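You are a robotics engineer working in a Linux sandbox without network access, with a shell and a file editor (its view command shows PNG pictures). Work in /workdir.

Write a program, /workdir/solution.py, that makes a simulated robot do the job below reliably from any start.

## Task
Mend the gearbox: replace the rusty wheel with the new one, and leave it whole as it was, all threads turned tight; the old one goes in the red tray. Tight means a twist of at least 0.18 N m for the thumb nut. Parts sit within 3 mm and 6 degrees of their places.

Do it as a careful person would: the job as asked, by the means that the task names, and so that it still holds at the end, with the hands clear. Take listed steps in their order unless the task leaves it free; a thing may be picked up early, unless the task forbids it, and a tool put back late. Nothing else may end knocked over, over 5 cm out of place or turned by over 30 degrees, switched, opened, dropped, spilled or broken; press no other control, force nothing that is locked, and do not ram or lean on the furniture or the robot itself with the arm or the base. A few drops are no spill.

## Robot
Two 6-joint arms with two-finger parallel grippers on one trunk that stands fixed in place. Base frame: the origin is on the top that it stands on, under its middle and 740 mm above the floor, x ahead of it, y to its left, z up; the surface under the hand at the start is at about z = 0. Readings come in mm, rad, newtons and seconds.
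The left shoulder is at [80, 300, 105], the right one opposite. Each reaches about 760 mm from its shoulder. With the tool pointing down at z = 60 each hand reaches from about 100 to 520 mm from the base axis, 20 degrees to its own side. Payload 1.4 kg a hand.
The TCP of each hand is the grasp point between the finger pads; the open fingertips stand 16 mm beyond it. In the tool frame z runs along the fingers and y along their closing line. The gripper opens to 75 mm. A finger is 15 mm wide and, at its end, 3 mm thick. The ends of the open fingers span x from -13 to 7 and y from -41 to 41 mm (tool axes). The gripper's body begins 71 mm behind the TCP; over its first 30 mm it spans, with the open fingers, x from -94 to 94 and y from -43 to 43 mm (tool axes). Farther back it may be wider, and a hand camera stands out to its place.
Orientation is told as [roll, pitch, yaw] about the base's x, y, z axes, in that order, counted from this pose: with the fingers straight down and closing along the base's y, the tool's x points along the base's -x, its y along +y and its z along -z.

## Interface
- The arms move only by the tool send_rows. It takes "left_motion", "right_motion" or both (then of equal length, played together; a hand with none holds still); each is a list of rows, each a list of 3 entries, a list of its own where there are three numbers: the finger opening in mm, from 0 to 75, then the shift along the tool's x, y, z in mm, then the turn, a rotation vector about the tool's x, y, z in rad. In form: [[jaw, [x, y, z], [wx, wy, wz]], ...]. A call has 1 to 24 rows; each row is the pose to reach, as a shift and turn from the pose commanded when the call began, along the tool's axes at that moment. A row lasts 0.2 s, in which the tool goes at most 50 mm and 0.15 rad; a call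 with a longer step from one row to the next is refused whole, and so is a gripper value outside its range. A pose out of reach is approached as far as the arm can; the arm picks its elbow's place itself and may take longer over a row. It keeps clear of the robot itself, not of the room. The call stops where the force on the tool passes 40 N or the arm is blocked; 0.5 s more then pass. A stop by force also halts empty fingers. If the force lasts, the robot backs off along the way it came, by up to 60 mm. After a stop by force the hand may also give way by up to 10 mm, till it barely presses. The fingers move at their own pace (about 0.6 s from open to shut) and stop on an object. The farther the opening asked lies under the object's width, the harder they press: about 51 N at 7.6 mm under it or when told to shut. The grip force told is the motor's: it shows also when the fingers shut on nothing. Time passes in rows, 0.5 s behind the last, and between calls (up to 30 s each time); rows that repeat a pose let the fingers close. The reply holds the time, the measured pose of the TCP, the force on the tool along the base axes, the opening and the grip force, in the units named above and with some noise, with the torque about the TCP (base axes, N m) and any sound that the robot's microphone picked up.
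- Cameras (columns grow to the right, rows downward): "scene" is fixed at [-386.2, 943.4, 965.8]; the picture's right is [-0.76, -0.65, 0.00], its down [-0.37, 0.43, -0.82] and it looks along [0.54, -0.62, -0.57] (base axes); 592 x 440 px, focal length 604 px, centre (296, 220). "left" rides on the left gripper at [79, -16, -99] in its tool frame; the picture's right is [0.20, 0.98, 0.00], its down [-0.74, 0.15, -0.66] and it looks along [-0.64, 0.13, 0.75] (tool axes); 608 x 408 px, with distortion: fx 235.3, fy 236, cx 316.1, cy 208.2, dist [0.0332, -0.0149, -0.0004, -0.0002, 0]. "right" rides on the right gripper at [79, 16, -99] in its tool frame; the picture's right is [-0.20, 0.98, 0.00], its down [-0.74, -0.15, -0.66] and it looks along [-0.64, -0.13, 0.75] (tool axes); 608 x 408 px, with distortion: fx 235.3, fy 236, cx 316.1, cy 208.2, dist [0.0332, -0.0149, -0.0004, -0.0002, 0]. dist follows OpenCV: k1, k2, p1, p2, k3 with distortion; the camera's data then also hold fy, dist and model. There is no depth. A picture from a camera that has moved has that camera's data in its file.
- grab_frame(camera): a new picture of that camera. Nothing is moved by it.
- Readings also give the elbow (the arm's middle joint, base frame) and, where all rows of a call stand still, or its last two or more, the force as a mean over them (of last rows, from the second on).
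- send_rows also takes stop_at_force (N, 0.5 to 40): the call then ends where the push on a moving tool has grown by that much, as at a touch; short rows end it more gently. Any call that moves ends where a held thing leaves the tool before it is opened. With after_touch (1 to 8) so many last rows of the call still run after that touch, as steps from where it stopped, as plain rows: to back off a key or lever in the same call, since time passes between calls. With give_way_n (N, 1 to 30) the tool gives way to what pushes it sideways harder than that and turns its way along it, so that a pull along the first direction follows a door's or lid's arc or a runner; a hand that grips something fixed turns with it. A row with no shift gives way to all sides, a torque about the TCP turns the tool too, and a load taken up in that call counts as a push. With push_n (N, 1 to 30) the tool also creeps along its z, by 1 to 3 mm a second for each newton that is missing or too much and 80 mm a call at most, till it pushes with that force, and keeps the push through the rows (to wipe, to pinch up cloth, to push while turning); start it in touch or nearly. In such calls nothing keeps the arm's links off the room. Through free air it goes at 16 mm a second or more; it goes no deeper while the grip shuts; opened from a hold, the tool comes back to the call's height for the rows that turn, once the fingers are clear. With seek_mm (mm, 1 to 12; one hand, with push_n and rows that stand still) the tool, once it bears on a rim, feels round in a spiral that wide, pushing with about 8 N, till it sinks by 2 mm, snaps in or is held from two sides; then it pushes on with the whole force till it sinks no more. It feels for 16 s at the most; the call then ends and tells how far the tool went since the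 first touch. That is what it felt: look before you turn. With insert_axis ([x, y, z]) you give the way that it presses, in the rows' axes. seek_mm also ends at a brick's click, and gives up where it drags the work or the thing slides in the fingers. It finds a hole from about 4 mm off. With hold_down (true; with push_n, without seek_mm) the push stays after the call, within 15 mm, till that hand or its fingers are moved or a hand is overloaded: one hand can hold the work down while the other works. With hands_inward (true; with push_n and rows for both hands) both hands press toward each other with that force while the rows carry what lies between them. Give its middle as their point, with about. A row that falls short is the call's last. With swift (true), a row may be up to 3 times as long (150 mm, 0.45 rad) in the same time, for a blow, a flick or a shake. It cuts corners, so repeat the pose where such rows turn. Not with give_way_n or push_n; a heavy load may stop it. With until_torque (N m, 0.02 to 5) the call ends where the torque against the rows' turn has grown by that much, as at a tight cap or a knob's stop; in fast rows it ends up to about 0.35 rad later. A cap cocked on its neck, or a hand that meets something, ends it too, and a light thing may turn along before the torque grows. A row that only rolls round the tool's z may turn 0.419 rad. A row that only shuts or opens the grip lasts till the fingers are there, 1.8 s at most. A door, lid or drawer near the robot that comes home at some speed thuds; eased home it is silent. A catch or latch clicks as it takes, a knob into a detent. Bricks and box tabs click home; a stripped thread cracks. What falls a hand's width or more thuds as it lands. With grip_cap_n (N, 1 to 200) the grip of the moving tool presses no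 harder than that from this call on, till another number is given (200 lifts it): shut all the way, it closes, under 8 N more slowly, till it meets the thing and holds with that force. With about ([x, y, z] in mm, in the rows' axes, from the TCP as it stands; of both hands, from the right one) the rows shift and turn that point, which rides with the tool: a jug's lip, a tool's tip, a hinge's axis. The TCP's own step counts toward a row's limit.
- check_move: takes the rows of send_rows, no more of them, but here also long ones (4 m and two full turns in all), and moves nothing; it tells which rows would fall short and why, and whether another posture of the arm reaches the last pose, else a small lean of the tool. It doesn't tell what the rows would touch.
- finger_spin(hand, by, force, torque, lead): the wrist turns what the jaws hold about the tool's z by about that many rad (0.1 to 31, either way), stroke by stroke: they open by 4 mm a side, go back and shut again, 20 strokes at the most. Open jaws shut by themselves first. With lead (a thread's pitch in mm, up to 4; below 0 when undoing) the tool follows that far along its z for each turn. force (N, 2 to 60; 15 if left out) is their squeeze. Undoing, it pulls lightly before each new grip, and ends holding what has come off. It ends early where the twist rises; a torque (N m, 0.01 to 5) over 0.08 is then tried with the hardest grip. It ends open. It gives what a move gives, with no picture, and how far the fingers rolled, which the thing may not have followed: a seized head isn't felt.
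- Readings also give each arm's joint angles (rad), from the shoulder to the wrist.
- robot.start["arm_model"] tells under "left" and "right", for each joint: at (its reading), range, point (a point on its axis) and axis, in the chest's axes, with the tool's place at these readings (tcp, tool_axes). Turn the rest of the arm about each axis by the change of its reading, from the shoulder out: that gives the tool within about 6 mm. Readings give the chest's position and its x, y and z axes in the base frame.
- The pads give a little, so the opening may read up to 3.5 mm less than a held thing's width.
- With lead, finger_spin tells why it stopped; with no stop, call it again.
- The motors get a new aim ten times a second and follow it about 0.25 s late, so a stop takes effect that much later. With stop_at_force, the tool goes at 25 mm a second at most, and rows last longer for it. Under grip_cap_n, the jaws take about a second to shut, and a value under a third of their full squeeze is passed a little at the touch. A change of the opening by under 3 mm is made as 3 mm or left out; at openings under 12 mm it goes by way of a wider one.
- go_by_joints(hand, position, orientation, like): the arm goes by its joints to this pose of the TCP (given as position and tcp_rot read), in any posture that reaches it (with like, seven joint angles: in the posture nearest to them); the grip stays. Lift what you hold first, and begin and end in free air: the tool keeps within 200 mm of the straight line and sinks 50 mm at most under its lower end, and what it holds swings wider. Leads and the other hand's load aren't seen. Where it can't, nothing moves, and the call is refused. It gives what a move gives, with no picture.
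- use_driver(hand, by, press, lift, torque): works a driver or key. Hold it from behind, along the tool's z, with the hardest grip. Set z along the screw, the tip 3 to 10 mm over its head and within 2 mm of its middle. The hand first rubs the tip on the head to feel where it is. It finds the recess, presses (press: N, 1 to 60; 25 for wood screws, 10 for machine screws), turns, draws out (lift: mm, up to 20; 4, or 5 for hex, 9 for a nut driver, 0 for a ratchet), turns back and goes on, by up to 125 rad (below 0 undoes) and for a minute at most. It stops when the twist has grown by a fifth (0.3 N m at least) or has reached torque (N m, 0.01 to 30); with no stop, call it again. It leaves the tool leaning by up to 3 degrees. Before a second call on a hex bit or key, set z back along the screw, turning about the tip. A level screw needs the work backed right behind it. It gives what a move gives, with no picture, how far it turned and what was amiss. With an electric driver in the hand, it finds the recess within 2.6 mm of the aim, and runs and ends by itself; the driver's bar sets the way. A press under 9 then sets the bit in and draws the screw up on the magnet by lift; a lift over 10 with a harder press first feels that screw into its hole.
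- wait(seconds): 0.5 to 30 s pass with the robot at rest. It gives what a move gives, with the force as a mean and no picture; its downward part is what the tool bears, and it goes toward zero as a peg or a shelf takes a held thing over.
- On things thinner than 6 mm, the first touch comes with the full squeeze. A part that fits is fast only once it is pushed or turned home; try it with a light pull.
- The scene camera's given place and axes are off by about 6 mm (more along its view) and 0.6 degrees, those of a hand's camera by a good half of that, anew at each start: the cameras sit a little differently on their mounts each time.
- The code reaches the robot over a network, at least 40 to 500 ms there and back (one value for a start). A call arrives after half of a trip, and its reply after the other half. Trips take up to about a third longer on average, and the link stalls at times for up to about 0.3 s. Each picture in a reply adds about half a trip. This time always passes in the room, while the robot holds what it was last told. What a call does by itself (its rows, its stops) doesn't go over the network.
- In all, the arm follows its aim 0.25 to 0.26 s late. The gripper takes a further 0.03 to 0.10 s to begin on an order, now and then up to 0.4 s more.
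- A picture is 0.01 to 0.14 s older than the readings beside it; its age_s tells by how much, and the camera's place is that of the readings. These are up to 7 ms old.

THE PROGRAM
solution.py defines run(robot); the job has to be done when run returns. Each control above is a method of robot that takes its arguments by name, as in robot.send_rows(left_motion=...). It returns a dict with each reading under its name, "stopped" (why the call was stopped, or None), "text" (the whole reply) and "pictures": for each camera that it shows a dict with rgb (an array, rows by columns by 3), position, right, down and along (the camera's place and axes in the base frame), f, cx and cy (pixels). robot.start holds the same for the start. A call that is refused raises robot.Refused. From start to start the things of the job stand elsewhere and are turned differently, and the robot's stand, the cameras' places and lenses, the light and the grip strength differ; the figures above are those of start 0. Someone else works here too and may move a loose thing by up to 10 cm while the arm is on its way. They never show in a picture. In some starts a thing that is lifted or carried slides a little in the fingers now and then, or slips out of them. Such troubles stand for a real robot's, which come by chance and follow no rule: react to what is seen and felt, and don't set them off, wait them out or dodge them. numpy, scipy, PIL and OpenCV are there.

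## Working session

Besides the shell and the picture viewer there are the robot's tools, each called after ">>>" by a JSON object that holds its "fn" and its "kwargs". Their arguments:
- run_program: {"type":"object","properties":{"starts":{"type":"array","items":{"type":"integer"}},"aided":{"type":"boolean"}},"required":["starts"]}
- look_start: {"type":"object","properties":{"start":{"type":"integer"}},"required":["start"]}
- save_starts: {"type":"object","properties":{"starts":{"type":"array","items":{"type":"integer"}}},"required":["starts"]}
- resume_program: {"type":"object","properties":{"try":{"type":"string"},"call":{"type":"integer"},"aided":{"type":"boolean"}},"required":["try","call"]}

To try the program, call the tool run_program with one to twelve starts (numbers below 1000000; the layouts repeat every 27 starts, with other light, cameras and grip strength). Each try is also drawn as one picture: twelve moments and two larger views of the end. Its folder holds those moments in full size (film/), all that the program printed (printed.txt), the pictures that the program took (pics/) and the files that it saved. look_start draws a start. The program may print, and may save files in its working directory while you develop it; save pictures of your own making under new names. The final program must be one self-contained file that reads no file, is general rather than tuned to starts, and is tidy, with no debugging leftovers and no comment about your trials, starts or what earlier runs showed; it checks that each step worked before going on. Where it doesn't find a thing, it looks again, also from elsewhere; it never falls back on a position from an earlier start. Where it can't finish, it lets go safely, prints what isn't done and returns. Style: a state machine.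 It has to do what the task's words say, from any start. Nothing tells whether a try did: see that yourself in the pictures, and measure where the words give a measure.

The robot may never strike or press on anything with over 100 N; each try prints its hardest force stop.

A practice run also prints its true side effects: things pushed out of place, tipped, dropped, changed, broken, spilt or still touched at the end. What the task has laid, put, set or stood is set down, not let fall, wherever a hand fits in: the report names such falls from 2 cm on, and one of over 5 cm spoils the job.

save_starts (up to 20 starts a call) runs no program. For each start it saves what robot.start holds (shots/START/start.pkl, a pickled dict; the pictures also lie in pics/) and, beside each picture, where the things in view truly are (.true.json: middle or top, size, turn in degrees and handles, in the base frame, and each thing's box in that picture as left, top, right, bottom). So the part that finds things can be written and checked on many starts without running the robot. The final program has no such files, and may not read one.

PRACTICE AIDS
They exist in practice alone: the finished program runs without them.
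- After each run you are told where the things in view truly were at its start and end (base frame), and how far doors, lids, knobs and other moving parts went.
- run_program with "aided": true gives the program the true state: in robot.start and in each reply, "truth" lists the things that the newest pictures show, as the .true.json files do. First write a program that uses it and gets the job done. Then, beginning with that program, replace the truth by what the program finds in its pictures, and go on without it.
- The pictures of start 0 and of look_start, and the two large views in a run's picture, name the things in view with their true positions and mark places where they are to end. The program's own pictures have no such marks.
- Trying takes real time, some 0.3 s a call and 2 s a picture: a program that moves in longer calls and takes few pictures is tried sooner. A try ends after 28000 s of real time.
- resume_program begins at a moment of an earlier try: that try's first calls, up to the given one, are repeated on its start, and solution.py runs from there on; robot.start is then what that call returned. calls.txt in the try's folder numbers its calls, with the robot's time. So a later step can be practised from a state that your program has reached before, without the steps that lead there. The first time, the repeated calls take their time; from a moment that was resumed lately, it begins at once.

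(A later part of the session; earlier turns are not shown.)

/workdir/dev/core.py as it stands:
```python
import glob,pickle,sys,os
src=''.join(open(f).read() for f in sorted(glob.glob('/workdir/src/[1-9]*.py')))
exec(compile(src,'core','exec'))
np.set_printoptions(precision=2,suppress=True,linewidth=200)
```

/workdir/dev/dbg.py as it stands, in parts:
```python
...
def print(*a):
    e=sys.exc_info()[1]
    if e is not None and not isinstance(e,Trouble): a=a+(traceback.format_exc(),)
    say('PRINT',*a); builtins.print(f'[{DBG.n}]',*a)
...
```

View /workdir/runs/037_start133/film.png

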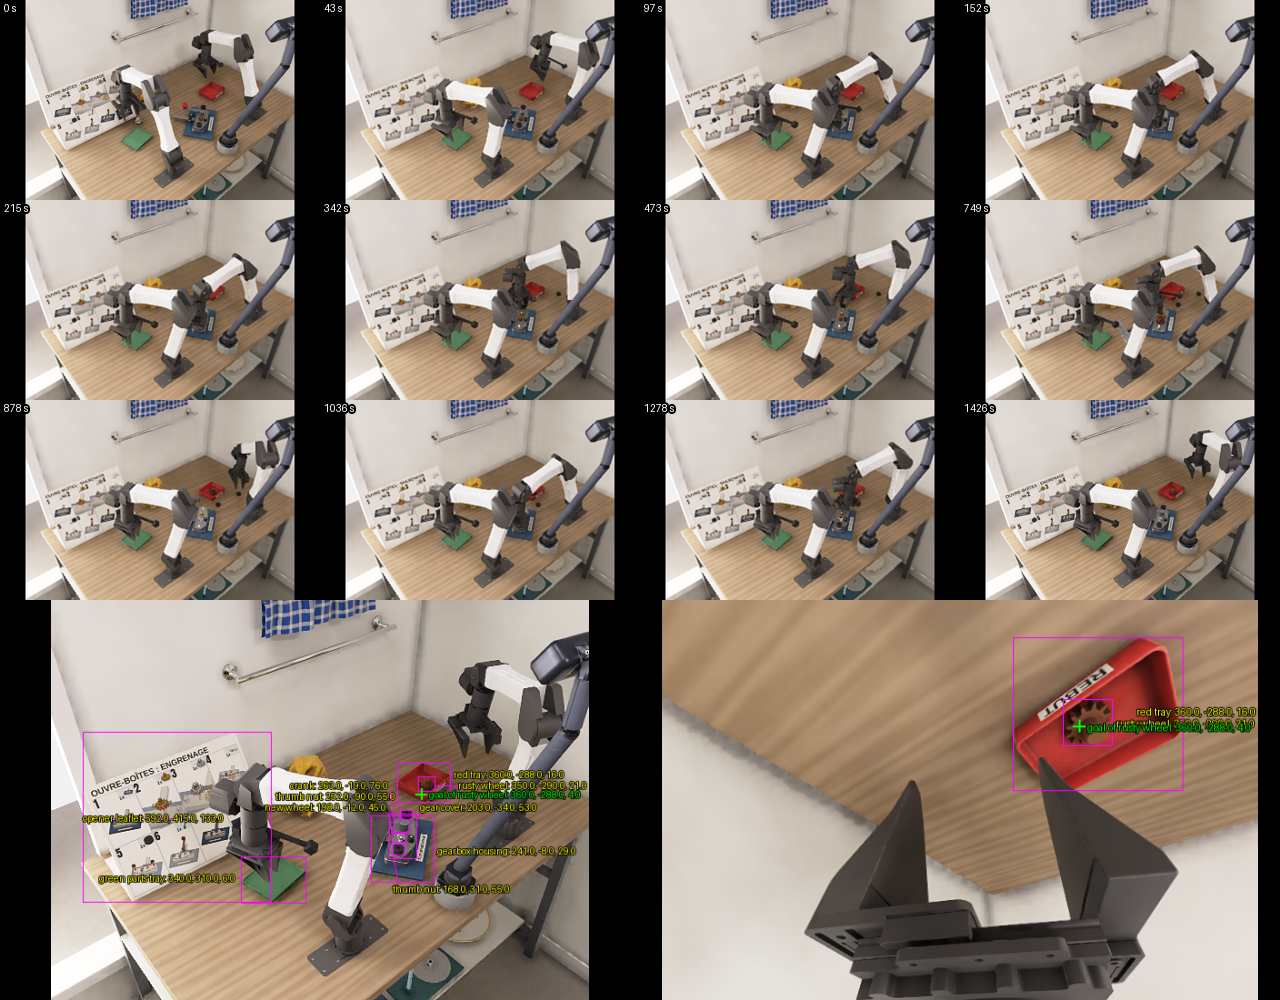

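```bash
cd /workdir && awk -F'[][ ]' '$2>=330 && $2<=420' runs/037_start133/log.txt | cut -c1-200
```

```text
[336 719s]   < set_down cover <315.0,165.0,0.0 y-15.0 t0.0> = True 
[338 723s]  < travel left <269.5,143.0,150.0 y16.4 t8.6v> 75.00 = None l p=[270.8 142.8 148.6] hd=0.29 tilt=0.15 lead=[-1.3  0.2  1.3] F=[1.5, -0.1, 0.4] Mz=-0.03 jaw=74.7
[339 723s]  < find_box . = (<262.4,-65.1,-42.0 y123.9 t13.6>, 0.45) 
[340 728s]  < travel left <270.7,177.2,150.0 y-29.4 t8.6v> 75.00 = None l p=[271.9 176.6 148.3] hd=-0.51 tilt=0.15 lead=[-1.   0.6  1.7] F=[0.9, -1.7, 0.3] Mz=0.05 jaw=74.7
[341 728s]  < find_box . = (<229.0,-29.8,1.3 y-54.5 t0.2>, 0.61) 
[342 734s]  < travel left <296.1,200.2,150.0 y-75.3 t8.6v> 75.00 = None l p=[295.3 200.4 149.7] hd=-1.31 tilt=0.15 lead=[ 0.8 -0.2  0.3] F=[-1.6, 0.2, -1.0] Mz=0.03 jaw=74.7
[343 734s]  < find_box . = (<226.9,-29.2,-0.7 y-55.0 t0.2>, 0.60) 
[343 734s]  < best = (<317.5,167.4,0.5 y-14.8 t0.7>, 0.79) 
[343 734s]  < is_settled cover = True <317.5,167.4,0.5 y-14.8 t0.7> askew 0.01
[343 734s] > cover_off
[343 734s] > old_wheel_out
[343 734s]  > pick rusty wheel .
[343 734s]   < choose_grip rusty wheel . (0.00, 0.19, -0.19, 0.38, -0.38, 0.55, -0.55) = (right, <0.0,0.0,31.5 y105.0 t0.0v>) 
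[345 749s]   < travel right <215.3,-11.6,104.5 y50.0 t0.0v> 35 = None r p=[215.5 -13.6 104.7] hd=0.88 tilt=0.01 lead=[-0.   2.  -0.2] F=[-0.5, -2.3, -1.7] Mz=0.0 jaw=34.9
[346 749s]   < find_box . = (<216.8,-27.2,0.2 y-54.5 t0.5>, 0.64) 
[348 752s]   < find_box . = (<222.1,-28.7,0.2 y-56.0 t0.2>, 0.60) 
[355 757s]   < find_box . = (<220.6,-29.7,-0.1 y-55.9 t0.1>, 0.58) 
[355 757s]   < close_in right rusty wheel <0.0,0.0,31.5 y105.0 t0.0v> = True r p=[208.9 -12.5  58.9] hd=0.85 tilt=0.00 lead=[-0.5  1.1  0.6] F=[-1.4, -1.2, 0.0] Mz=0.01 jaw=34.9
[356 758s]   < squeeze right rusty wheel = None r p=[208.8 -12.2  58.8] hd=0.85 tilt=0.00 lead=[-0.4  0.7  0.7] F=[0.6, 0.0, 0.0] Mz=0.0 jaw=20.2
[357 758s]   < fit_held rusty wheel . <0.3,-0.0,30.8 y104.9 t0.0v> = (<-0.1,-0.5,30.6 y104.8 t0.1v>, 0.61) 
[359 762s]   < draw_up rusty wheel 49 = True r p=[208.5 -11.9  81.7] hd=0.85 tilt=0.01 lead=[-0.1  0.4  6.1] F=[0.5, 0.1, -3.0] Mz=0.01 jaw=20.2 under=51.1
[360 766s]  < travel right <358.5,-300.4,86.6 y14.8 t0.1v> = None r p=[ 358.5 -299.6   83. ] hd=0.26 tilt=0.00 lead=[ 0.  -0.7  3.5] F=[-3.0, -0.3, -1.8] Mz=-0.05 jaw=20.0
[361 766s]  < fit_held rusty wheel . <-0.1,-0.5,30.6 y104.8 t0.1v> = (<-0.3,-0.5,36.2 y102.9 t0.0v>, 0.54) 
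[361 766s]  < watch_load rusty wheel . = None grip at [-0.28 -0.44 12.67] axis [-0.  0.] yaw -102.9
[361 766s]  < spot red tray . = 0.73 <358.1,-302.3,1.9 y95.9 t1.3>
[369 776s]  < spot rusty wheel . = 0.76 <357.4,-301.4,2.0 y-89.5 t0.5>
[369 776s]  < set_down rusty wheel <358.7,-300.8,4.0 y-90.0 t0.0> = True 
[369 776s] > new_wheel_in
[369 776s]  > pick new wheel .
[369 776s]   < choose_grip new wheel . (0.00, 0.19, -0.19, 0.38, -0.38, 0.55, -0.55) = (left, <0.0,0.0,31.5 y0.0 t0.0v>) 
[370 780s]   < travel left <451.7,225.6,74.8 y-22.0 t0.1v> 35 = None l p=[453.  226.5  75.7] hd=-0.38 tilt=0.01 lead=[-1.2 -0.9 -0.7] F=[-4.3, 0.5, -1.4] Mz=-0.03 jaw=34.7
[371 780s]   < spot new wheel . = 0.95 <453.8,225.1,-2.1 y-22.3 t0.6>
[371 780s]   < follow new wheel left = 0.95 <453.8,225.1,-2.1 y-22.3 t0.6>
[373 781s]   < spot new wheel . = 0.96 <453.4,224.9,-1.6 y-22.3 t0.6>
[373 781s]   < follow new wheel left = 0.96 <453.4,224.9,-1.6 y-22.3 t0.6>
[378 785s]   < spot new wheel . = 0.84 <452.6,223.9,-1.4 y-22.4 t0.6>
[378 785s]   < follow new wheel left = 0.84 <452.6,223.9,-1.4 y-22.4 t0.6>
[379 785s]   < spot new wheel . = 0.84 <452.7,224.0,-1.4 y-22.3 t0.5>
[379 785s]   < follow new wheel left = 0.84 <452.7,224.0,-1.4 y-22.3 t0.5>
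[379 785s]   < close_in left new wheel <0.0,0.0,31.5 y0.0 t0.0v> = False l p=[453.3 225.1  32.5] hd=-0.38 tilt=0.02 lead=[ -1.1  -4.1 -15.6] F=[-3.2, 0.6, 4.9] Mz=0.13 jaw=34.7
[379 785s]   < choose_grip new wheel . (0.00, 0.19, -0.19, 0.38, -0.38, 0.55, -0.55) = (left, <0.0,0.0,31.5 y30.0 t0.0v>) 
[380 789s]   < travel left <452.4,223.4,75.1 y7.7 t0.5v> 35 = None l p=[451.7 224.7  71.4] hd=0.13 tilt=0.01 lead=[ 0.8 -1.1  3.7] F=[-0.7, 0.2, -1.2] Mz=-0.01 jaw=34.7
[381 789s]   < spot new wheel . = 0.96 <454.4,227.0,-2.2 y-22.3 t0.7>
[381 789s]   < follow new wheel left = 0.96 <454.4,227.0,-2.2 y-22.3 t0.7>
[383 790s]   < spot new wheel . = 0.93 <454.5,226.2,-2.1 y-22.2 t0.9>
[383 790s]   < follow new wheel left = 0.93 <454.5,226.2,-2.1 y-22.2 t0.9>
[387 793s]   < spot new wheel . = 0.81 <453.9,224.3,-2.1 y-22.7 t0.9>
[387 793s]   < follow new wheel left = 0.81 <453.9,224.3,-2.1 y-22.7 t0.9>
[396 800s]   < spot new wheel . = 0.85 <454.5,226.5,-2.9 y-22.1 t1.1>
[396 800s]   < follow new wheel left = 0.85 <454.5,226.5,-2.9 y-22.1 t1.1>
[397 800s]   < close_in left new wheel <0.0,0.0,31.5 y30.0 t0.0v> = True l p=[454.1 225.8  30. ] hd=0.13 tilt=0.02 lead=[0.9 0.  2.2] F=[-0.6, -2.0, -0.2] Mz=0.01 jaw=34.7
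[398 802s]   < squeeze left new wheel = None l p=[454.8 225.5  31.5] hd=0.13 tilt=0.02 lead=[-0.   0.3  0.5] F=[-2.0, -0.5, -0.9] Mz=0.05 jaw=20.0
[399 802s]   < fit_held new wheel . <0.6,0.0,34.4 y29.8 t0.1v> = (<0.3,0.3,33.3 y30.1 t0.1v>, 0.74) 
[401 804s]   < draw_up new wheel 10.28 = True l p=[454.3 225.5  43.8] hd=0.13 tilt=0.02 lead=[0.5 0.3 5.8] F=[-1.4, 1.0, -2.2] Mz=0.02 jaw=20.0 under=10.5
[402 809s]  < travel left <209.1,-12.8,109.3 y4.1 t0.1v> = None l p=[211.1 -10.2 104.3] hd=0.07 tilt=0.01 lead=[-1.9 -2.5  4.8] F=[-1.6, 2.5, -3.2] Mz=-0.02 jaw=20.0
[403 809s]  < fit_held new wheel . <0.3,0.3,33.3 y30.1 t0.1v> = (<0.4,0.4,33.3 y30.3 t0.1v>, 0.67) 
[403 809s]  < watch_load new wheel . = None grip at [0.38 0.4  9.82] axis [ 0. -0.] yaw -30.3
[403 809s]  < find_box . = (<219.0,-32.0,1.1 y-55.0 t0.2>, 0.65) 
[403 809s]  < fit_mounted brass wheel . . . = (<21.3,-0.1,28.0 y15.1 t0.0>, 0.56) 
[403 809s]  < brass_turn left = 0.00 
[403 809s]  > insert new wheel <-21.2,0.0,28.0 y29.9 t0.0> 28.00
[404 811s]   < travel left <208.5,-12.7,109.3 y4.3 t0.1v> = None l p=[211.3 -10.4 103.5] hd=0.08 tilt=0.01 lead=[-2.6 -2.2  5.7] F=[0.3, 0.0, -0.8] Mz=-0.01 jaw=20.0
[405 811s]   < fit_held new wheel . <0.4,0.4,33.3 y30.3 t0.1v> = (<0.3,0.4,33.4 y30.4 t0.1v>, 0.67) 
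[405 811s]   < watch_load new wheel . = None grip at [0.36 0.42 9.89] axis [ 0. -0.] yaw -30.4
[405 811s]   < find_box . = (<220.0,-30.3,0.2 y-56.0 t0.2>, 0.60) 
[411 816s]   < fit_held new wheel . <0.3,0.4,33.4 y30.4 t0.1v> = (<0.4,0.4,33.3 y30.5 t0.1v>, 0.60) 
[411 816s]   < watch_load new wheel . = None grip at [0.4  0.36 9.85] axis [ 0. -0.] yaw -30.5
[411 816s]   < find_box . = (<219.4,-30.1,0.0 y-56.0 t0.2>, 0.59) 
[411 816s]   < line_up new wheel <-21.2,0.0,28.0 y29.9 t0.0> 45.50 = None l p=[208.2 -12.4  78.8] hd=0.07 tilt=0.01 lead=[-1.6 -2.7  8.8] F=[0.1, 0.6, -2.3] Mz=0.02 jaw=20.0 under=45.4
[418 824s]   < sink new wheel 28.00 = True l p=[207.9 -13.6  61.6] hd=0.07 tilt=0.01 lead=[-1.4 -1.5 -6.3] F=[2.7, -3.5, 5.7] Mz=0.02 jaw=20.0 under=28.3
```

```bash
cd /workdir && cat src/30_parts.py && cat src/40_vision.py
```

```text
# ---------------------------------------------------------------- the gearbox and its parts

STUDS, AXLE, SHAFT, KNOB = (-74.0, 74.0), -21.25, 21.25, (-21.3, -25.9)
TOOTH = np.pi / 6
THREAD = 1.25


def housing_shape():
    s = Shape()
    s.prism(rect(-119.5, 119.5, -74.4, 74.4), 0, 10.6, foot=0.5, step=4)
    s.mark(rect(-55.3, 55.3, -65.3, -46.9), 10.6, step=4)
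    s.prism(rounded(rect(-89.8, 89.8, -33.8, 33.8), 13), 10.6, 27.2, foot=0.3, step=4)
    s.prism(rect(-12.7, 12.7, 33.8, 149.8), 18, 23.3, foot=0, step=4)
    s.prism(rect(-33.1, 33.1, 49.1, 66.8), 23.3, 27.6, foot=0)
    for x in (-25.1, 25.1):
        s.prism(circle(5.6, (x, 58), 12), 27.6, 31.1, foot=0)
    for x in STUDS:
        s.prism(circle(9.25, (x, 0), 16), 27.2, 41.6, foot=0.3, top=0.5, sides=0.5)
        s.loft([(circle(r, (x, 0), 12), z) for r, z in ((4, 41.6), (4, 57), (3.05, 58))], (0, 0, 1))
    return s.prism(circle(3.8, (AXLE, 0), 12), 27.2, 43, foot=0, top=0.5, sides=0.5)


def toothed_shape():
    s = Shape().block(circle(17.2, n=12, phase=TOOTH / 2), 0, 11.1)
    flank = np.array([(17.2, -2.8), (21.3, -2.1), (23.7, -0.8), (23.7, 0.8), (21.3, 2.1), (17.2, 2.8)])
    teeth = [flank @ rot_z(k * TOOTH)[:2, :2].T for k in range(12)]
    s.mark(np.vstack(teeth), 11.1, step=2.5).mark(np.vstack(teeth), 0, step=2.5, face=-UP)
    return s.mark(circle(4.2, n=12), 0, face=-UP).guard(circle(23.7), 0, 11.1)


def wheel_shape():
    return toothed_shape().loft([(circle(r, n=16), z) for r, z in ((10.4, 11.1), (10.2, 32), (8.8, 34))], (0, 0.5, 0.5))


def brass_shape():
    s = toothed_shape().prism(circle(10.8, n=16), 11.1, 19.4, foot=0, top=0.5, sides=0.5)
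    return s.prism(circle(5, n=12), 19.4, 35.5, foot=0, top=0.5, sides=0.5)


def cover_shape():
    s = Shape()
    outline = [(-90.1, -15.3), (-35.3, -38.2), (-7.3, -38.2), (90.1, -16.5), (90.1, 21.7), (-90.1, 21.7)]
    s.prism(rounded(outline, 7.3, 3), 0, 4.1, foot=0.5, step=4)
    for x, radius in ((STUDS[0], 4.45), (STUDS[1], 4.45), (AXLE, 11.1), (SHAFT, 11.1)):
        s.mark(circle(radius, (x, 0), 16), 4.1)
    s.prism(circle(8.8, KNOB, 16), 4.1, 19.5)
    return s.prism(circle(4.3, KNOB, 12), 19.5, 22, foot=0)


def nut_shape():
    s = Shape().prism(circle(8, n=12), 0, 5.6, top=0.5, sides=0.5).prism(circle(14.6), 5.6, 17)
    return s.mark(circle(4.2, n=12), 17).mark(circle(4.2, n=12), 0, face=-UP)


def crank_shape():
    s = Shape().loft([(circle(r), z) for r, z in ((13.05, 0), (13.05, 24), (11.1, 26.2))], (1, 0.7, 0.5))
    s.prism(rect(-7.1, 7.1, 11, 103), 17, 23.2, step=4, sides=0)
    knob = ((7, 29), (14.65, 36.7), (14.65, 48.5), (10.65, 52.7))
    return s.loft([(circle(r, (0, 97.2), 16), z) for r, z in knob], (0, 0.5, 0.5, 1))


def tray_shape():
    s = Shape().mark(rounded(rect(-67.2, 67.2, -52.5, 52.5), 10), 31.5, step=6)
    for x0, x1, y0, y1 in ((-67, 67, -52, -48), (-67, 67, 48, 52), (-67, -63, -52, 52), (63, 67, -52, 52)):
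        s.block(rect(x0, x1, y0, y1), 0, 31)
    return s.block(rect(-64, 64, -49, 49), 0, 4)


def pole_shape():
    return Shape().block(circle(55, n=12), 0, 90).block(circle(30, n=12), 90, 400)


# ---------------------------------------------------------------- pictures

HUES = {   # ranges of warmth, greenness and brightness
    "wood": ((0.14, 0.6), (-0.025, 0.11), (-9, 9)),
    "grey": ((-0.25, 0.14), (-0.07, 0.07), (-9, 9)),
    "dark": ((-0.25, 0.14), (-0.07, 0.07), (-9, 0.05)),
    "rust": ((0.45, 1.1), (-0.16, -0.015), (-9, 9)),
    "red": ((0.45, 9), (-9, -0.16), (-9, 9)),
}


class Picture:
    """A picture, its lens, and the pose of its camera."""

    def __init__(self, data):
        rgb = np.asarray(data["rgb"])
        self.height, self.width = rgb.shape[:2]
        self.focal = np.array([data["f"], data.get("fy", data["f"])], float)
        self.centre = np.array([data["cx"], data["cy"]]) - 0.5
        self.lens = np.array(data.get("dist", np.zeros(5)), float)
        self.image = cv2.GaussianBlur(rgb.astype(np.float32), (0, 0), 0.6)
        axes = np.array([data["right"], data["down"], data["along"]], float).T
        self.camera = frame(proper(axes), data["position"])
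        self.free_rows = self.height
        self.own = []

    @cached_property
    def tint(self):
        """Warmth and greenness against the grey of the gripper, and brightness against the whole picture."""
        light = np.log(cv2.GaussianBlur(self.image, (0, 0), 0.8) + 6)
        red, green, blue = light.transpose(2, 0, 1)
        warm, lush, bright = red - blue, green - (red + blue) / 2, light.mean(-1)
        gripper = np.s_[330:, 200:420]
        return (warm - np.median(warm[gripper]), lush - np.median(lush[gripper]),
                bright - np.median(bright[:self.free_rows]))

    def hue(self, *names):
        """For each pixel, from 0 to 1, how well it has one of these colours."""
        def within(limits):
            return np.prod([np.clip(0.5 + np.minimum(value - low, high - value) / soft, 0, 1)
                            for value, (low, high), soft in zip(self.tint, limits, (0.08, 0.03, 0.3))], 0)
        return np.max([within(HUES[name]) for name in names], 0)

    def covered(self, things, above=0):
        """The pixels that the hand or one of these (shape, pose) pairs may cover, with its pieces above a height."""
        mask = np.zeros((self.height, self.width), np.uint8)
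        mask[self.free_rows:] = 1
        for shape, pose in [*self.own, *things]:
            for rings in shape.hulls:
                local = apply(inverse(self.camera) @ pose, np.vstack(rings))
                if local[:, 2].min() > 10 and apply(pose, rings[1])[:, 2].max() > above:
                    cv2.fillConvexPoly(mask, cv2.convexHull(self.pixels(local).clip(-3000, 3000).astype(np.int32)), 1)
        return cv2.dilate(mask, np.ones((7, 7), np.uint8)).astype(np.float32)

    def pixels(self, points):
        """Pixels of points given in the camera's frame."""
        x = points[..., :2] / np.maximum(points[..., 2:], 1.0)
        r = np.minimum((x * x).sum(-1, keepdims=True), 3.0)
        k1, k2, p1, p2 = self.lens[:4]
        bent = x * (1 + k1 * r + k2 * r * r) + 2 * x[..., :1] * x[..., 1:] * [p1, p2] + (r + 2 * x * x) * [p2, p1]
        return bent * self.focal + self.centre

    def project(self, points):
        return self.pixels(apply(inverse(self.camera), points))

    def holds(self, uv, margin=3):
        return ((uv > margin).all(-1) & (uv[..., 0] < self.width - 1 - margin)
                & (uv[..., 1] < self.free_rows - 1 - margin))

    def sample(self, uv, image=None):
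        uv = uv.astype(np.float32)
        return cv2.remap(self.image if image is None else image, uv[..., 0], uv[..., 1],
                         cv2.INTER_LINEAR, borderMode=cv2.BORDER_REPLICATE)

    def outline(self, points, tangents):
        """Pixels of edge points in the camera's frame, and the edges' normals in the picture."""
        uv = self.pixels(points)
        t = unit(self.pixels(points + 0.1 * tangents) - uv)
        return uv, np.stack([t[..., 1], -t[..., 0]], -1)

    def edges(self, uv, normal, reach, keep=3):
        """Offsets along the normals and strengths of the best few edges near each pixel."""
        steps = np.arange(-reach - 1, reach + 1.01, 0.5)
        line = uv[:, None] + steps[:, None] * normal[:, None]
        along = (normal[:, ::-1] * [-1, 1])[:, None]
        profile = sum(self.sample(line + k * along) for k in (-1, 0, 1)) / 3
        slope = np.sqrt(((profile[:, 2:] - profile[:, :-2]) ** 2).mean(-1)) * self.holds(line[:, 1:-1], 0)
        a, b, c = slope[:, :-2], slope[:, 1:-1], slope[:, 2:]
        peak = np.where((b > a) & (b >= c), b, 0)
        place = steps[2:-2] + np.clip(0.25 * (c - a) / np.maximum(2 * b - a - c, 1e-6), -0.5, 0.5)
        best = np.argsort(-peak, 1)[:, :keep]
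        return np.take_along_axis(place, best, 1), np.take_along_axis(peak, best, 1)

    def sees(self, points, others=()):
        """Which points of the base frame are in the picture and behind none of the (shape, pose) pairs."""
        local = apply(inverse(self.camera), points)
        seen = self.holds(self.pixels(local)) & (local[:, 2] > 20)
        for shape, pose in [*self.own, *others]:
            back = inverse(pose)
            seen[seen] = ~shape.hides(apply(back, points[seen]), apply(back, self.camera[:3, 3]), 0.3)
        return seen

    def visible(self, shape, pose, others=()):
        """The rows of a shape's table that show in the picture."""
        eye = apply(inverse(pose), self.camera[:3, 3])
        rows = shape.table[shape.facing(eye)]
        rows = rows[self.sees(apply(pose, rows[:, :3]), others)]
        return rows[~shape.hides(rows[:, :3], eye, -0.3)]


FINE = ((4, 2.0), (3, 1.1), (2, 0.7))
WIDE = ((9, 4.5), (6, 3.0)) + FINE


def nearest_edges(places, strengths, guess, width):
    weight = strengths / (strengths + 6) * (strengths > 2) * np.exp(-0.5 * ((places - guess[:, None]) / width) ** 2)
    best = weight.argmax(1)[:, None]
    return np.take_along_axis(places, best, 1)[:, 0], np.take_along_axis(weight, best, 1)[:, 0]


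def align(picture, rows_at, pose, slack, stages=FINE, prior=None):
    """Moves a pose till the edges that rows_at(pose) lists lie on the picture's edges.

    slack says how far the pose may stray from the prior (shift and turn in the prior's own axes).
    Returns the pose and the share of the edges that were found.
    """
    prior = pose if prior is None else prior
    stiff = np.diag(1 / np.array(slack, float) ** 2)
    to_camera, share = inverse(picture.camera), 0.0
    axes = to_camera[:3, :3] @ prior[:3, :3]
    for reach, width in stages:
        rows = rows_at(pose)
        if len(rows) < 12:
            return pose, 0.0
        seen = to_camera @ pose
        uv, normal = picture.outline(apply(seen, rows[:, :3]), rows[:, 3:6] @ seen[:3, :3].T)
        places, strengths = picture.edges(uv, normal, reach)
        for _ in range(5):
            seen = to_camera @ pose
            points = apply(seen, rows[:, :3])
            now = picture.pixels(points)
            off = ((now - uv) * normal).sum(1)
            place, weight = nearest_edges(places, strengths, off, width)
            weight = weight * rows[:, 13]
            pull = np.stack([((picture.pixels(points + 0.01 * e) - now) * normal).sum(1) * 100 for e in np.eye(3)], 1)
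            J = np.c_[pull @ axes, np.cross(points - seen[:3, 3], pull) @ axes]
            strayed = (gap(prior, pose).reshape(2, 3) @ prior[:3, :3]).ravel()
            step = np.linalg.solve(J.T @ (J * weight[:, None]) + stiff,
                                   J.T @ (weight * (place - off)) - stiff @ strayed)
            pose = nudged(pose, (step.reshape(2, 3) @ prior[:3, :3].T).ravel())
        share = weight.sum() / rows[:, 13].sum()
    return pose, share


def scatter(score, pose, spread, seed, count=1200, rounds=7):
    """Cross-entropy search about a pose for the best score(rotations, places)."""
    random, spread = np.random.default_rng(seed), np.array(spread, float)
    mean, cov = np.zeros(6), np.diag(spread ** 2)
    for _ in range(rounds):
        X = random.multivariate_normal(mean, cov, count)
        value = score(pose[:3, :3] @ Rotation.from_rotvec(X[:, 3:]).as_matrix(), apply(pose, X[:, :3]))
        best = X[np.argsort(0.002 * ((X / spread) ** 2).sum(1) - value)[:count // 25]]
        mean, cov = best.mean(0), 0.85 * np.cov(best.T) + 0.15 * cov
    return pose @ frame(rodrigues(mean[3:]), mean[:3])


def plate_probes():
    """Points of the gearbox's frame, and weights: above zero where its blue plate shows, below zero round that."""
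    x, y = (lattice(np.arange(-11, 12), np.arange(-8, 9)) * 12.0 @ rot_z(0.03)[:2, :2]).T
    block, label = (abs(x) < 90) & (abs(y) < 34), (abs(x) < 55) & (abs(y + 56) < 9)
    blue = (abs(x) < 120) & (abs(y) < 75) & ~block & ~label & ~((abs(x) < 34) & (y > 0))
    return np.c_[x, y, np.where(block, 27, 10)], np.where(blue, 1 / blue.sum(), -1 / (~blue).sum())


def plate_guesses(picture, carried):
    """Rough poses of the gearbox, from the blue of its plate."""
    blue = np.where(picture.covered(carried), 0.35, np.clip((-0.12 - picture.tint[0]) / 0.2, 0, 1))
    blue, (probes, weights) = cv2.GaussianBlur(blue.astype(np.float32), (0, 0), 2.5), plate_probes()

    def score(R, p):
        uv = picture.project(np.einsum("...ij,pj->...pi", R, probes) + p[:, None])
        return np.where(picture.holds(uv), picture.sample(uv, blue), 0.35) @ weights

    spots, yaws = lattice(np.arange(120, 460, 20), np.arange(-320, 280, 20), [0]), np.arange(36) * np.pi / 18
    scores = np.array([score(rot_z(yaw), spots) for yaw in yaws])
    for seed in range(6):
        k, spot = np.unravel_index(scores.argmax(), scores.shape)
        scores[np.ix_(abs(wrap(yaws - yaws[k])) < 0.3, norm(spots - spots[spot]) < 30)] = -1
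        yield scatter(score, flat(*spots[spot], yaws[k]), [16, 16, 12, 0.07, 0.07, 0.1], seed, 900, 9)


class Finder:
    """Looks in a picture for a shape of some colours, past the things that are known to be there."""

    def __init__(self, picture, shape, hues, known):
        self.picture, self.shape = picture, shape
        self.unseen = picture.covered(known)
        self.hue = cv2.GaussianBlur(picture.hue(*hues), (0, 0), 1.2)

    def scorer(self, near):
        """Tells for poses near this one by how much more the colours fill the outline than what is round it."""
        inside, around = self.shape.probes
        eye = apply(inverse(near), self.picture.camera[:3, 3])
        around = around[~self.shape.hides(around + 2 * (around - eye), eye, 3)][:50]

        def score(R, p):
            shares = []
            for probes, blank in ((inside, 0.6), (around, 0.25)):
                uv = self.picture.project(np.einsum("...ij,pj->...pi", R, probes) + p[:, None])
                seen = self.picture.holds(uv) * (1 - self.picture.sample(uv, self.unseen))
                shares.append((seen * self.picture.sample(uv, self.hue) + (1 - seen) * blank).mean(1))
            return shares[0] - 0.8 * shares[1]
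        return score

    def score(self, pose):
        return self.scorer(pose)(pose[:3, :3], pose[None, :3, 3])[0]

    def guesses(self, spots, stances, count=7):
        """The likeliest poses, of those with one of the stances at one of a grid of spots."""
        uv = self.picture.project(spots + 6 * UP)
        spots = spots[self.picture.holds(uv) & (self.picture.sample(uv, self.hue - self.unseen) > 0.4)]
        scores = np.zeros((len(stances), len(spots)))
        _, patch = np.unique((spots / 90).round(), axis=0, return_inverse=True)
        for members in (patch.ravel() == k for k in np.unique(patch)):
            for i, T in enumerate(stances):
                score = self.scorer(shifted(T, spots[members].mean(0)))
                scores[i, members] = score(T[:3, :3], spots[members] + T[:3, 3])
        for _ in range(count):
            if scores.max(initial=0) < 0.25:
                return
            stance, spot = np.unravel_index(scores.argmax(), scores.shape)
            similar = [norm(gap(T, stances[stance])[3:]) < 0.6 for T in stances]
            scores[np.ix_(similar, norm(spots - spots[spot]) < 18)] = 0
            pose = shifted(stances[stance], spots[spot])
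            pose = scatter(self.scorer(pose), pose, [4, 4, 0.3, 0.004, 0.004, 0.12], 0, 300, 4)
            if self.picture.holds(self.picture.project(apply(pose, self.shape.skin))).mean() > 0.85:
                yield pose
```

```bash
cd /workdir && cat dev/lab.py; cat dev/ed.py; ls runs | wc -l; for d in runs/*; do n=$(ls $d/look_*.pkl 2>/dev/null | wc -l); [ $n -gt 0 ] && echo -n "$(basename $d):$n "; done; echo; df -h /workdir | tail -1
```

```text
exec(open('/workdir/dev/core.py').read())
def load_look(f):
    D=pickle.load(open(f,'rb')); p=Picture(D['data']); p.rgb=np.asarray(D['data']['rgb']); p.D=D; p.n=int(f[-8:-4]); p.file=f
    if D['side']!='scene':
        p.free_rows=GRIPPER_ROW; p.camera=D['tool']@D['C']; p.own=[(finger_shape(round(D["opening"])),D['tool'])]; p.tool=D['tool']
    return p
def looks(d,*sel):
    fs=sorted(glob.glob(f'/workdir/runs/{d}/look_*.pkl'))
    if sel: fs=[f for f in fs if any((s[0]<=int(f[-8:-4])<=s[1]) if isinstance(s,tuple) else s==int(f[-8:-4]) for s in sel)]
    return [load_look(f) for f in fs]
def draw(pic,items,sc=3,box=None,gam=0.75,rad=18,label=None):
    im=(255*(pic.rgb[:,:,::-1]/255.)**gam).astype(np.uint8)
    im=cv2.resize(im,None,fx=sc,fy=sc,interpolation=cv2.INTER_CUBIC)
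    for uv,col in items:
        for p in uv:
            if np.isfinite(p).all() and abs(p).max()<2000: cv2.circle(im,(int(((p[0]+.5)*sc-.5)*16),int(((p[1]+.5)*sc-.5)*16)),rad,col,-1,cv2.LINE_AA,4)
    if box is not None:
        box=np.clip(box,0,[pic.width,pic.height]*2); im=im[int(box[1]*sc):int(box[3]*sc),int(box[0]*sc):int(box[2]*sc)].copy()
    if im.size==0: im=np.zeros((20,20,3),np.uint8)
    cv2.putText(im,label or str(getattr(pic,'n','')),(4,14),0,0.5,(0,255,255),1)
    return im
def show(pic,shape,T,sc=4,half=55,others=(),**k):
    r=pic.visible(shape,T,others); uv=pic.project(apply(T,r[:,:3])); c=uv.mean(0) if len(uv) else pic.project(T[:3,3]); h=np.broadcast_to(half,2)
    return draw(pic,[(uv,(0,255,0))],sc,np.r_[c-h,c+h].round(),**k)
def tile(ims,nc,out='/tmp/g.png'):
    H=max(i.shape[0] for i in ims); W=max(i.shape[1] for i in ims)
    ims=[np.pad(i,((0,H-i.shape[0]),(0,W-i.shape[1]),(0,0))) for i in ims]
    while len(ims)%nc: ims.append(ims[0]*0)
    cv2.imwrite(out,np.vstack([np.hstack(ims[i:i+nc]) for i in range(0,len(ims),nc)]))
def bundle(build,PAR,data,fixed=(),sched=((3,1.5),(3,1),(2,.7),(2,.6)),prior=0.3):
    """data: dicts pic,T,(others,damp,build)"""
    names=[k for k in PAR if k not in fixed]; P0=dict(PAR); PAR=dict(PAR)
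    for reach,sig in sched:
        cache={}; M=[]
        for d in data:
            b=d.get('build',build)
            if b not in cache:
                S=b(PAR); A=S.table; dP=[]
                for k in names:
                    q=dict(PAR); q[k]+=1e-3; B=b(q).table
                    dP.append((B[:,:3]-A[:,:3])*1e3 if len(B)==len(A) else A[:,:3]*0)
                S.table=np.c_[A,np.arange(len(A))]; cache[b]=(S,np.stack(dP,-1))
            S,dP=cache[b]; pic=d['pic']; rows=pic.visible(S,d['T'],d.get('others',())); seen=inverse(pic.camera)@d['T']
            uv,n=pic.outline(apply(seen,rows[:,:3]),rows[:,3:6]@seen[:3,:3].T)
            M.append((rows,dP[rows[:,14].astype(int)],uv,n)+pic.edges(uv,n,reach))
        x=np.zeros(len(names))
        for it in range(5):
            H=np.eye(len(names))*prior; b=-prior*(x+np.array([PAR[k]-P0[k] for k in names])); keep=[]; ee=[]
            for d,(rows,dP,uv,n,off,st) in zip(data,M):
                T=d['T']; pic=d['pic']; P=apply(T,rows[:,:3]+dP@x); cur=pic.project(P); res=((cur-uv)*n).sum(1)
                o,w=nearest_edges(off,st,res,sig); w=w*rows[:,13]
                g=np.stack([((pic.project(P+0.01*e)-cur)*n).sum(1)*100 for e in np.eye(3)],1); c=T[:3,3]
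                Jp=np.c_[g,np.cross(P-c,g)]; Jm=np.einsum('ni,nik->nk',g@T[:3,:3],dP); r=o-res
                Hp=np.linalg.inv(Jp.T@(Jp*w[:,None])+np.diag(d.get('damp',[.01]*3+[100]*3))); Hpm=Jp.T@(Jm*w[:,None]); bp=Jp.T@(w*r)
                H+=Jm.T@(Jm*w[:,None])-Hpm.T@Hp@Hpm; b+=Jm.T@(w*r)-Hpm.T@Hp@bp; keep.append((Hp,Hpm,bp)); ee.append(np.sqrt((w*r*r).sum()/w.sum())); d['q']=w.sum()/rows[:,13].sum()
            dx=np.linalg.solve(H,b); x+=dx
            for d,(Hp,Hpm,bp) in zip(data,keep): d['T']=nudged(d['T'],Hp@(bp-Hpm@dx))
        for k,v in zip(names,x): PAR[k]+=v
        print(reach,sig,'rms',np.mean(ee).round(3),'q',np.mean([d['q'] for d in data]).round(3))
    print({k:round(float(v),2) for k,v in PAR.items()})
    return PAR
def sub(f,a,b,n=1):
    s=open(f).read(); assert s.count(a)>=1,(f,a); assert n!=1 or s.count(a)==1,(f,a,s.count(a)); open(f,'w').write(s.replace(a,b))
def between(f,a,b,new):
    s=open(f).read(); i=s.index(a); j=s.index(b,i); open(f,'w').write(s[:i]+new+s[j:])
G,SHP,P,V,A,C,M,F,J=[f'/workdir/src/{n}.py' for n in '10_geom 20_shape 30_parts 40_vision 50_arm 60_cell 70_moves 80_fit 90_job'.split()]
D='/workdir/dev/dbg.py'
151
009_start0:19 010_start0:16 011_start0:68 012_start0:14 014_start0:74 015_start0:13 015_start1:10 015_start2:10 015_start3:10 016_start0:39 016_start3:93 017_start11:22 017_start13:16 017_start15:16 017_start18:16 017_start19:17 017_start23:16 017_start4:16 017_start9:16 018_start27:85 018_start28:88 018_start31:57 018_start32:119 018_start36:30 018_start38:57 018_start40:85 018_start41:20 018_start45:30 018_start46:94 018_start48:59 018_start50:46 020_start58:243 020_start59:243 020_start63:269 020_start65:258 020_start67:156 020_start68:83 020_start72:255 020_start73:72 020_start75:232 020_start77:248 020_start81:241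 020_start82:243 023_start67:102 023_start68:161 023_start73:101 023_start75:107 023_start83:121 023_start84:103 023_start87:104 023_start88:107 023_start89:99 023_start91:104 024_start0:20 024_start1:20 024_start13:24 024_start19:21 024_start3:20 024_start9:1 025_start0:114 025_start1:164 025_start13:150 025_start3:80 026_start11:76 026_start15:134 026_start2:133 026_start4:164 026_start59:153 026_start9:58 028_start109:96 029_start109:126 029_start13:128 029_start4:139 030_start109:125 030_start5:135 030_start6:142 030_start7:124 031_start109:27 031_start6:26 031_start8:34 033_start118:97 033_start119:134 033_start121:95 033_start122:100 034_start12:16 034_start16:19 034_start17:16 034_start20:16 034_start22:16 034_start24:16 034_start25:16 034_start26:16 035_start118:100 035_start119:118 035_start121:99 035_start122:92 037_start128:105 037_start133:130 
/dev/vda        252G   14G   68G  17% /
```

```bash
cd /workdir && python3 - <<'E'
import re,glob,numpy as np
for f in sorted(glob.glob('runs/0[23]*/log.txt')):
    L=[]
    for l in open(f):
        m=re.search(r'\[(\d+) .*find_box \. = \(<([-\d.]+),([-\d.]+),([-\d.]+) y([-\d.]+) t([-\d.]+)v?>, ([\d.]+)\)',l)
        if m: L.append(list(map(float,m.groups())))
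    if len(L)<10: continue
    L=np.array(L); ok=L[:,6]>=0.38
    A=L[ok][3:]
    y=np.median(A[:,4]); dy=(A[:,4]-y+180)%360-180
    bad=(abs(dy)>8)|(A[:,5]>2.8)|(abs(A[:,3])>9)
    print(f.split('/')[1],len(L),'rejected',(~ok).sum(),'odd',bad.sum(),' '.join(f'{int(a[0])}:z{a[3]:.0f},dy{d:.0f},t{a[5]:.0f},s{a[6]:.2f}' for a,d in list(zip(A[bad],dy[bad]))[:5]))
E
```

```text
020_start58 43 rejected 0 odd 0 
020_start59 45 rejected 0 odd 0 
020_start63 54 rejected 0 odd 0 
020_start65 46 rejected 0 odd 0 
020_start67 66 rejected 0 odd 0 
020_start72 43 rejected 0 odd 0 
020_start73 19 rejected 0 odd 0 
020_start75 40 rejected 0 odd 0 
020_start77 43 rejected 0 odd 0 
020_start81 38 rejected 0 odd 0 
020_start82 45 rejected 0 odd 0 
023_start67 51 rejected 1 odd 0 
023_start68 16 rejected 0 odd 0 
023_start73 52 rejected 0 odd 1 630:z-8,dy180,t2,s0.49
023_start75 54 rejected 1 odd 0 
023_start83 48 rejected 1 odd 0 
023_start84 52 rejected 1 odd 0 
023_start87 52 rejected 1 odd 0 
023_start88 52 rejected 0 odd 0 
023_start89 50 rejected 0 odd 0 
023_start91 51 rejected 0 odd 0 
024_start0 39 rejected 0 odd 0 
024_start1 39 rejected 0 odd 0 
024_start13 43 rejected 0 odd 0 
024_start19 41 rejected 0 odd 0 
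024_start3 41 rejected 1 odd 0 
024_start9 23 rejected 2 odd 0 
025_start0 91 rejected 11 odd 1 55:z-6,dy-0,t3,s0.64
025_start1 129 rejected 3 odd 4 91:z31,dy4,t30,s0.45 378:z-5,dy-1,t4,s0.73 533:z-8,dy-1,t5,s0.40 535:z-13,dy-2,t7,s0.39
025_start13 129 rejected 0 odd 2 65:z-6,dy2,t3,s0.53 75:z3,dy2,t3,s0.50
025_start3 60 rejected 7 odd 2 85:z-5,dy2,t4,s0.52 207:z2,dy1,t3,s0.65
026_start11 14 rejected 0 odd 0 
026_start15 73 rejected 1 odd 0 
026_start2 70 rejected 3 odd 1 454:z12,dy-9,t12,s0.52
026_start4 97 rejected 22 odd 6 715:z-10,dy-179,t2,s0.44 737:z1,dy180,t0,s0.42 739:z-0,dy178,t4,s0.51 758:z0,dy180,t0,s0.42 760:z-3,dy-178,t5,s0.68
026_start59 84 rejected 7 odd 0 
026_start9 38 rejected 2 odd 0 
028_start109 47 rejected 1 odd 0 
029_start109 51 rejected 1 odd 0 
029_start13 53 rejected 1 odd 0 
029_start4 53 rejected 1 odd 0 
030_start109 54 rejected 4 odd 1 69:z-4,dy1,t4,s0.61
030_start5 67 rejected 8 odd 1 749:z16,dy2,t4,s0.53
030_start6 61 rejected 2 odd 1 739:z45,dy-92,t13,s0.53
030_start7 57 rejected 6 odd 0 
031_start109 10 rejected 0 odd 0 
031_start6 10 rejected 0 odd 1 69:z-7,dy-0,t4,s0.73
033_start118 45 rejected 0 odd 1 604:z-8,dy-180,t2,s0.47
033_start119 20 rejected 0 odd 0 
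033_start121 16 rejected 0 odd 0 
033_start122 50 rejected 1 odd 0 
035_start118 49 rejected 0 odd 1 632:z-6,dy-180,t1,s0.47
035_start119 60 rejected 1 odd 0 
035_start121 46 rejected 1 odd 0 
035_start122 42 rejected 1 odd 0 
037_start128 55 rejected 0 odd 1 659:z-18,dy-0,t1,s0.45
037_start133 70 rejected 4 odd 11 255:z5,dy0,t3,s0.48 262:z8,dy0,t14,s0.60 265:z2,dy0,t3,s0.56 297:z0,dy-179,t3,s0.55 305:z-2,dy-179,t0,s0.45
```

```bash
cd /workdir && awk -F'[][ ]' '$2>=622' runs/035_start118/log.txt | cut -c1-200 | head -40; echo; awk -F'[][ ]' '$2>=650' runs/037_start128/log.txt | cut -c1-200 | head -30; cat dev/core.py
```

```text
[623 1112s]  < find_box . = (<245.2,-17.1,0.2 y-72.6 t0.1>, 0.59) 
[623 1112s]  < fit_mounted crank . . . = (<21.4,0.0,49.1 y0.6 t0.3>, 0.49) 
[623 1112s]  < sits crank . = True 
[623 1112s] > inspect
[623 1112s]  > old_wheel_out
[624 1116s]   < travel right <279.6,-285.5,150.0 y1.5 t8.6v> 75.00 = None r p=[ 279.9 -284.5  148. ] hd=0.02 tilt=0.14 lead=[-0.4 -1.   2.1] F=[0.4, 1.2, -0.8] Mz=-0.04 jaw=74.8
[625 1116s]   < spot red tray . = 0.89 <339.8,-297.8,0.9 y98.7 t1.7>
[626 1118s]   < travel right <287.3,-317.1,150.0 y29.1 t8.6v> 75.00 = None r p=[ 287.3 -316.   149.9] hd=0.51 tilt=0.15 lead=[ 0.1 -1.1  0.1] F=[-0.5, -0.3, 0.1] Mz=-0.01 jaw=74.8
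[627 1118s]   < spot red tray . = 0.58 <354.1,-296.9,1.9 y98.4 t0.2>
[628 1122s]   < travel right <285.5,-289.9,150.0 y0.4 t8.6v> 75.00 = None r p=[ 287.  -289.5  149.9] hd=0.01 tilt=0.15 lead=[-1.6 -0.4  0. ] F=[1.2, -0.9, 0.0] Mz=0.05 jaw=74.8
[629 1122s]   < spot rusty wheel . = 0.77 <342.7,-298.6,-0.2 y0.3 t0.1>
[630 1125s]   < travel right <290.1,-317.8,150.0 y28.9 t8.6v> 75.00 = None r p=[ 290.3 -317.3  149.8] hd=0.50 tilt=0.15 lead=[-0.4 -0.4  0.3] F=[0.3, 0.4, -0.5] Mz=-0.01 jaw=74.8
[631 1125s]   < spot rusty wheel . = 0.75 <342.6,-298.7,-0.6 y-0.3 t0.0>
[632 1125s]  < find_box . = (<245.5,-20.3,-6.2 y107.5 t1.4>, 0.47) 
[632 1125s]  < fit_mounted crank . . . = (<21.2,-0.0,49.0 y0.0 t0.0>, 0.00) 
[632 1125s]  < sits crank . = False 
[633 1132s]  < travel right <226.5,-14.4,150.0 y59.1 t8.6v> 75.00 = None r p=[225.7 -15.2 149.9] hd=1.03 tilt=0.16 lead=[0.8 1.  0.2] F=[-0.8, -2.5, -1.0] Mz=0.02 jaw=74.8
[634 1132s]  < find_box . = (<244.9,-11.5,2.8 y-72.6 t1.6>, 0.58) 
[634 1132s]  < fit_mounted crank . . . = (<21.3,0.0,48.9 y0.6 t0.3>, 0.49) 
[634 1132s]  < sits crank . = True 
[635 1132s]  < find_box . = (<245.6,-16.4,-0.2 y-72.7 t0.4>, 0.60) 
[635 1132s]  < fit_mounted thumb nut . . . = (<-74.0,-0.0,46.5 y-90.0 t0.1>, 0.76) 
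[635 1132s]  < sits thumb nut . = True 
[636 1132s]  < find_box . = (<245.8,-17.3,0.0 y-72.6 t0.0>, 0.58) 
[636 1132s]  < fit_mounted thumb nut . . . = (<74.0,-0.2,46.8 y-59.7 t0.1>, 0.54) 
[636 1132s]  < sits thumb nut . = True 
[637 1132s]  < find_box . = (<245.9,-17.5,-0.0 y-72.6 t0.0>, 0.60) 
[637 1132s]  < fit_mounted cover . . . = (<0.4,-0.2,42.4 y-0.2 t0.5>, 0.64) 
[637 1132s]  < sits cover . = True 
[637 1132s] > withdraw
[638 1140s] PRINT The gearbox is mended.
[638 1140s] PRINT END 1139.6

[650 1144s]  < find_box . = (<228.1,-82.6,-0.1 y-65.1 t0.1>, 0.50) 
[650 1144s]  < fit_mounted crank . . . = (<21.2,-0.1,49.4 y2.3 t0.5>, 0.53) 
[650 1144s]  < sits crank . = True 
[650 1144s] > inspect
[650 1144s]  > old_wheel_out
[651 1148s]   < travel right <363.2,-324.3,150.0 y-6.0 t8.6v> 75.00 = None r p=[ 363.6 -323.3  149. ] hd=-0.10 tilt=0.15 lead=[-0.5 -1.   0.9] F=[-1.4, 1.0, -1.9] Mz=0.01 jaw=75.0
[652 1148s]   < spot red tray . = 0.95 <427.4,-339.4,0.5 y113.6 t1.1>
[653 1151s]   < travel right <373.5,-353.8,150.0 y22.5 t8.6v> 75.00 = None r p=[ 372.9 -352.4  149.7] hd=0.39 tilt=0.15 lead=[ 0.8 -1.4  0.4] F=[-0.9, 1.2, -1.1] Mz=-0.06 jaw=75.0
[654 1151s]   < spot red tray . = 0.91 <425.3,-340.8,3.8 y113.8 t1.7>
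[655 1155s]   < travel right <369.9,-319.7,150.0 y-5.0 t8.6v> 75.00 = None r p=[ 370.1 -320.2  149.3] hd=-0.08 tilt=0.15 lead=[-0.2  0.5  0.7] F=[0.2, -0.8, -0.5] Mz=0.02 jaw=75.0
[656 1155s]   < spot rusty wheel . = 0.79 <428.5,-326.3,1.6 y1.1 t0.3>
[657 1158s]   < travel right <375.2,-342.6,150.0 y24.6 t8.6v> 75.00 = None r p=[ 375.2 -342.4  150.8] hd=0.43 tilt=0.15 lead=[-0.  -0.3 -0.7] F=[-2.1, 0.4, -0.7] Mz=0.0 jaw=75.0
[658 1158s]   < spot rusty wheel . = 0.76 <429.0,-327.3,0.9 y0.8 t0.3>
[659 1158s]  < find_box . = (<230.8,-70.7,-17.6 y-65.9 t1.3>, 0.45) 
[660 1163s]  < travel right <220.0,-118.6,150.0 y48.1 t8.6v> 75.00 = None r p=[ 220.7 -121.1  150.1] hd=0.84 tilt=0.15 lead=[-0.8  2.4 -0.1] F=[0.2, -1.7, -0.7] Mz=0.0 jaw=75.0
[661 1163s]  < find_box . = (<230.9,-81.9,0.5 y-65.5 t0.2>, 0.52) 
[661 1163s]  < fit_mounted crank . . . = (<21.2,-0.1,49.5 y2.0 t0.5>, 0.51) 
[661 1163s]  < sits crank . = True 
[662 1163s]  < find_box . = (<228.7,-82.9,0.0 y-65.3 t0.0>, 0.52) 
[662 1163s]  < fit_mounted thumb nut . . . = (<-74.1,-0.2,46.2 y-119.7 t0.1>, 0.73) 
[662 1163s]  < sits thumb nut . = True 
[663 1163s]  < find_box . = (<228.8,-82.7,-0.0 y-65.3 t0.0>, 0.53) 
[663 1163s]  < fit_mounted thumb nut . . . = (<74.1,-0.2,46.1 y-90.0 t0.2>, 0.60) 
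[663 1163s]  < sits thumb nut . = True 
[664 1163s]  < find_box . = (<228.8,-82.6,-0.0 y-65.3 t0.0>, 0.51) 
[664 1163s]  < fit_mounted cover . . . = (<0.6,0.4,42.9 y-0.2 t0.4>, 0.63) 
[664 1163s]  < sits cover . = True 
[664 1163s] > withdraw
[665 1168s] PRINT The gearbox is mended.
[665 1168s] PRINT END 1167.5
import glob,pickle,sys,os
src=''.join(open(f).read() for f in sorted(glob.glob('/workdir/src/[1-9]*.py')))
exec(compile(src,'core','exec'))
np.set_printoptions(precision=2,suppress=True,linewidth=200)
```

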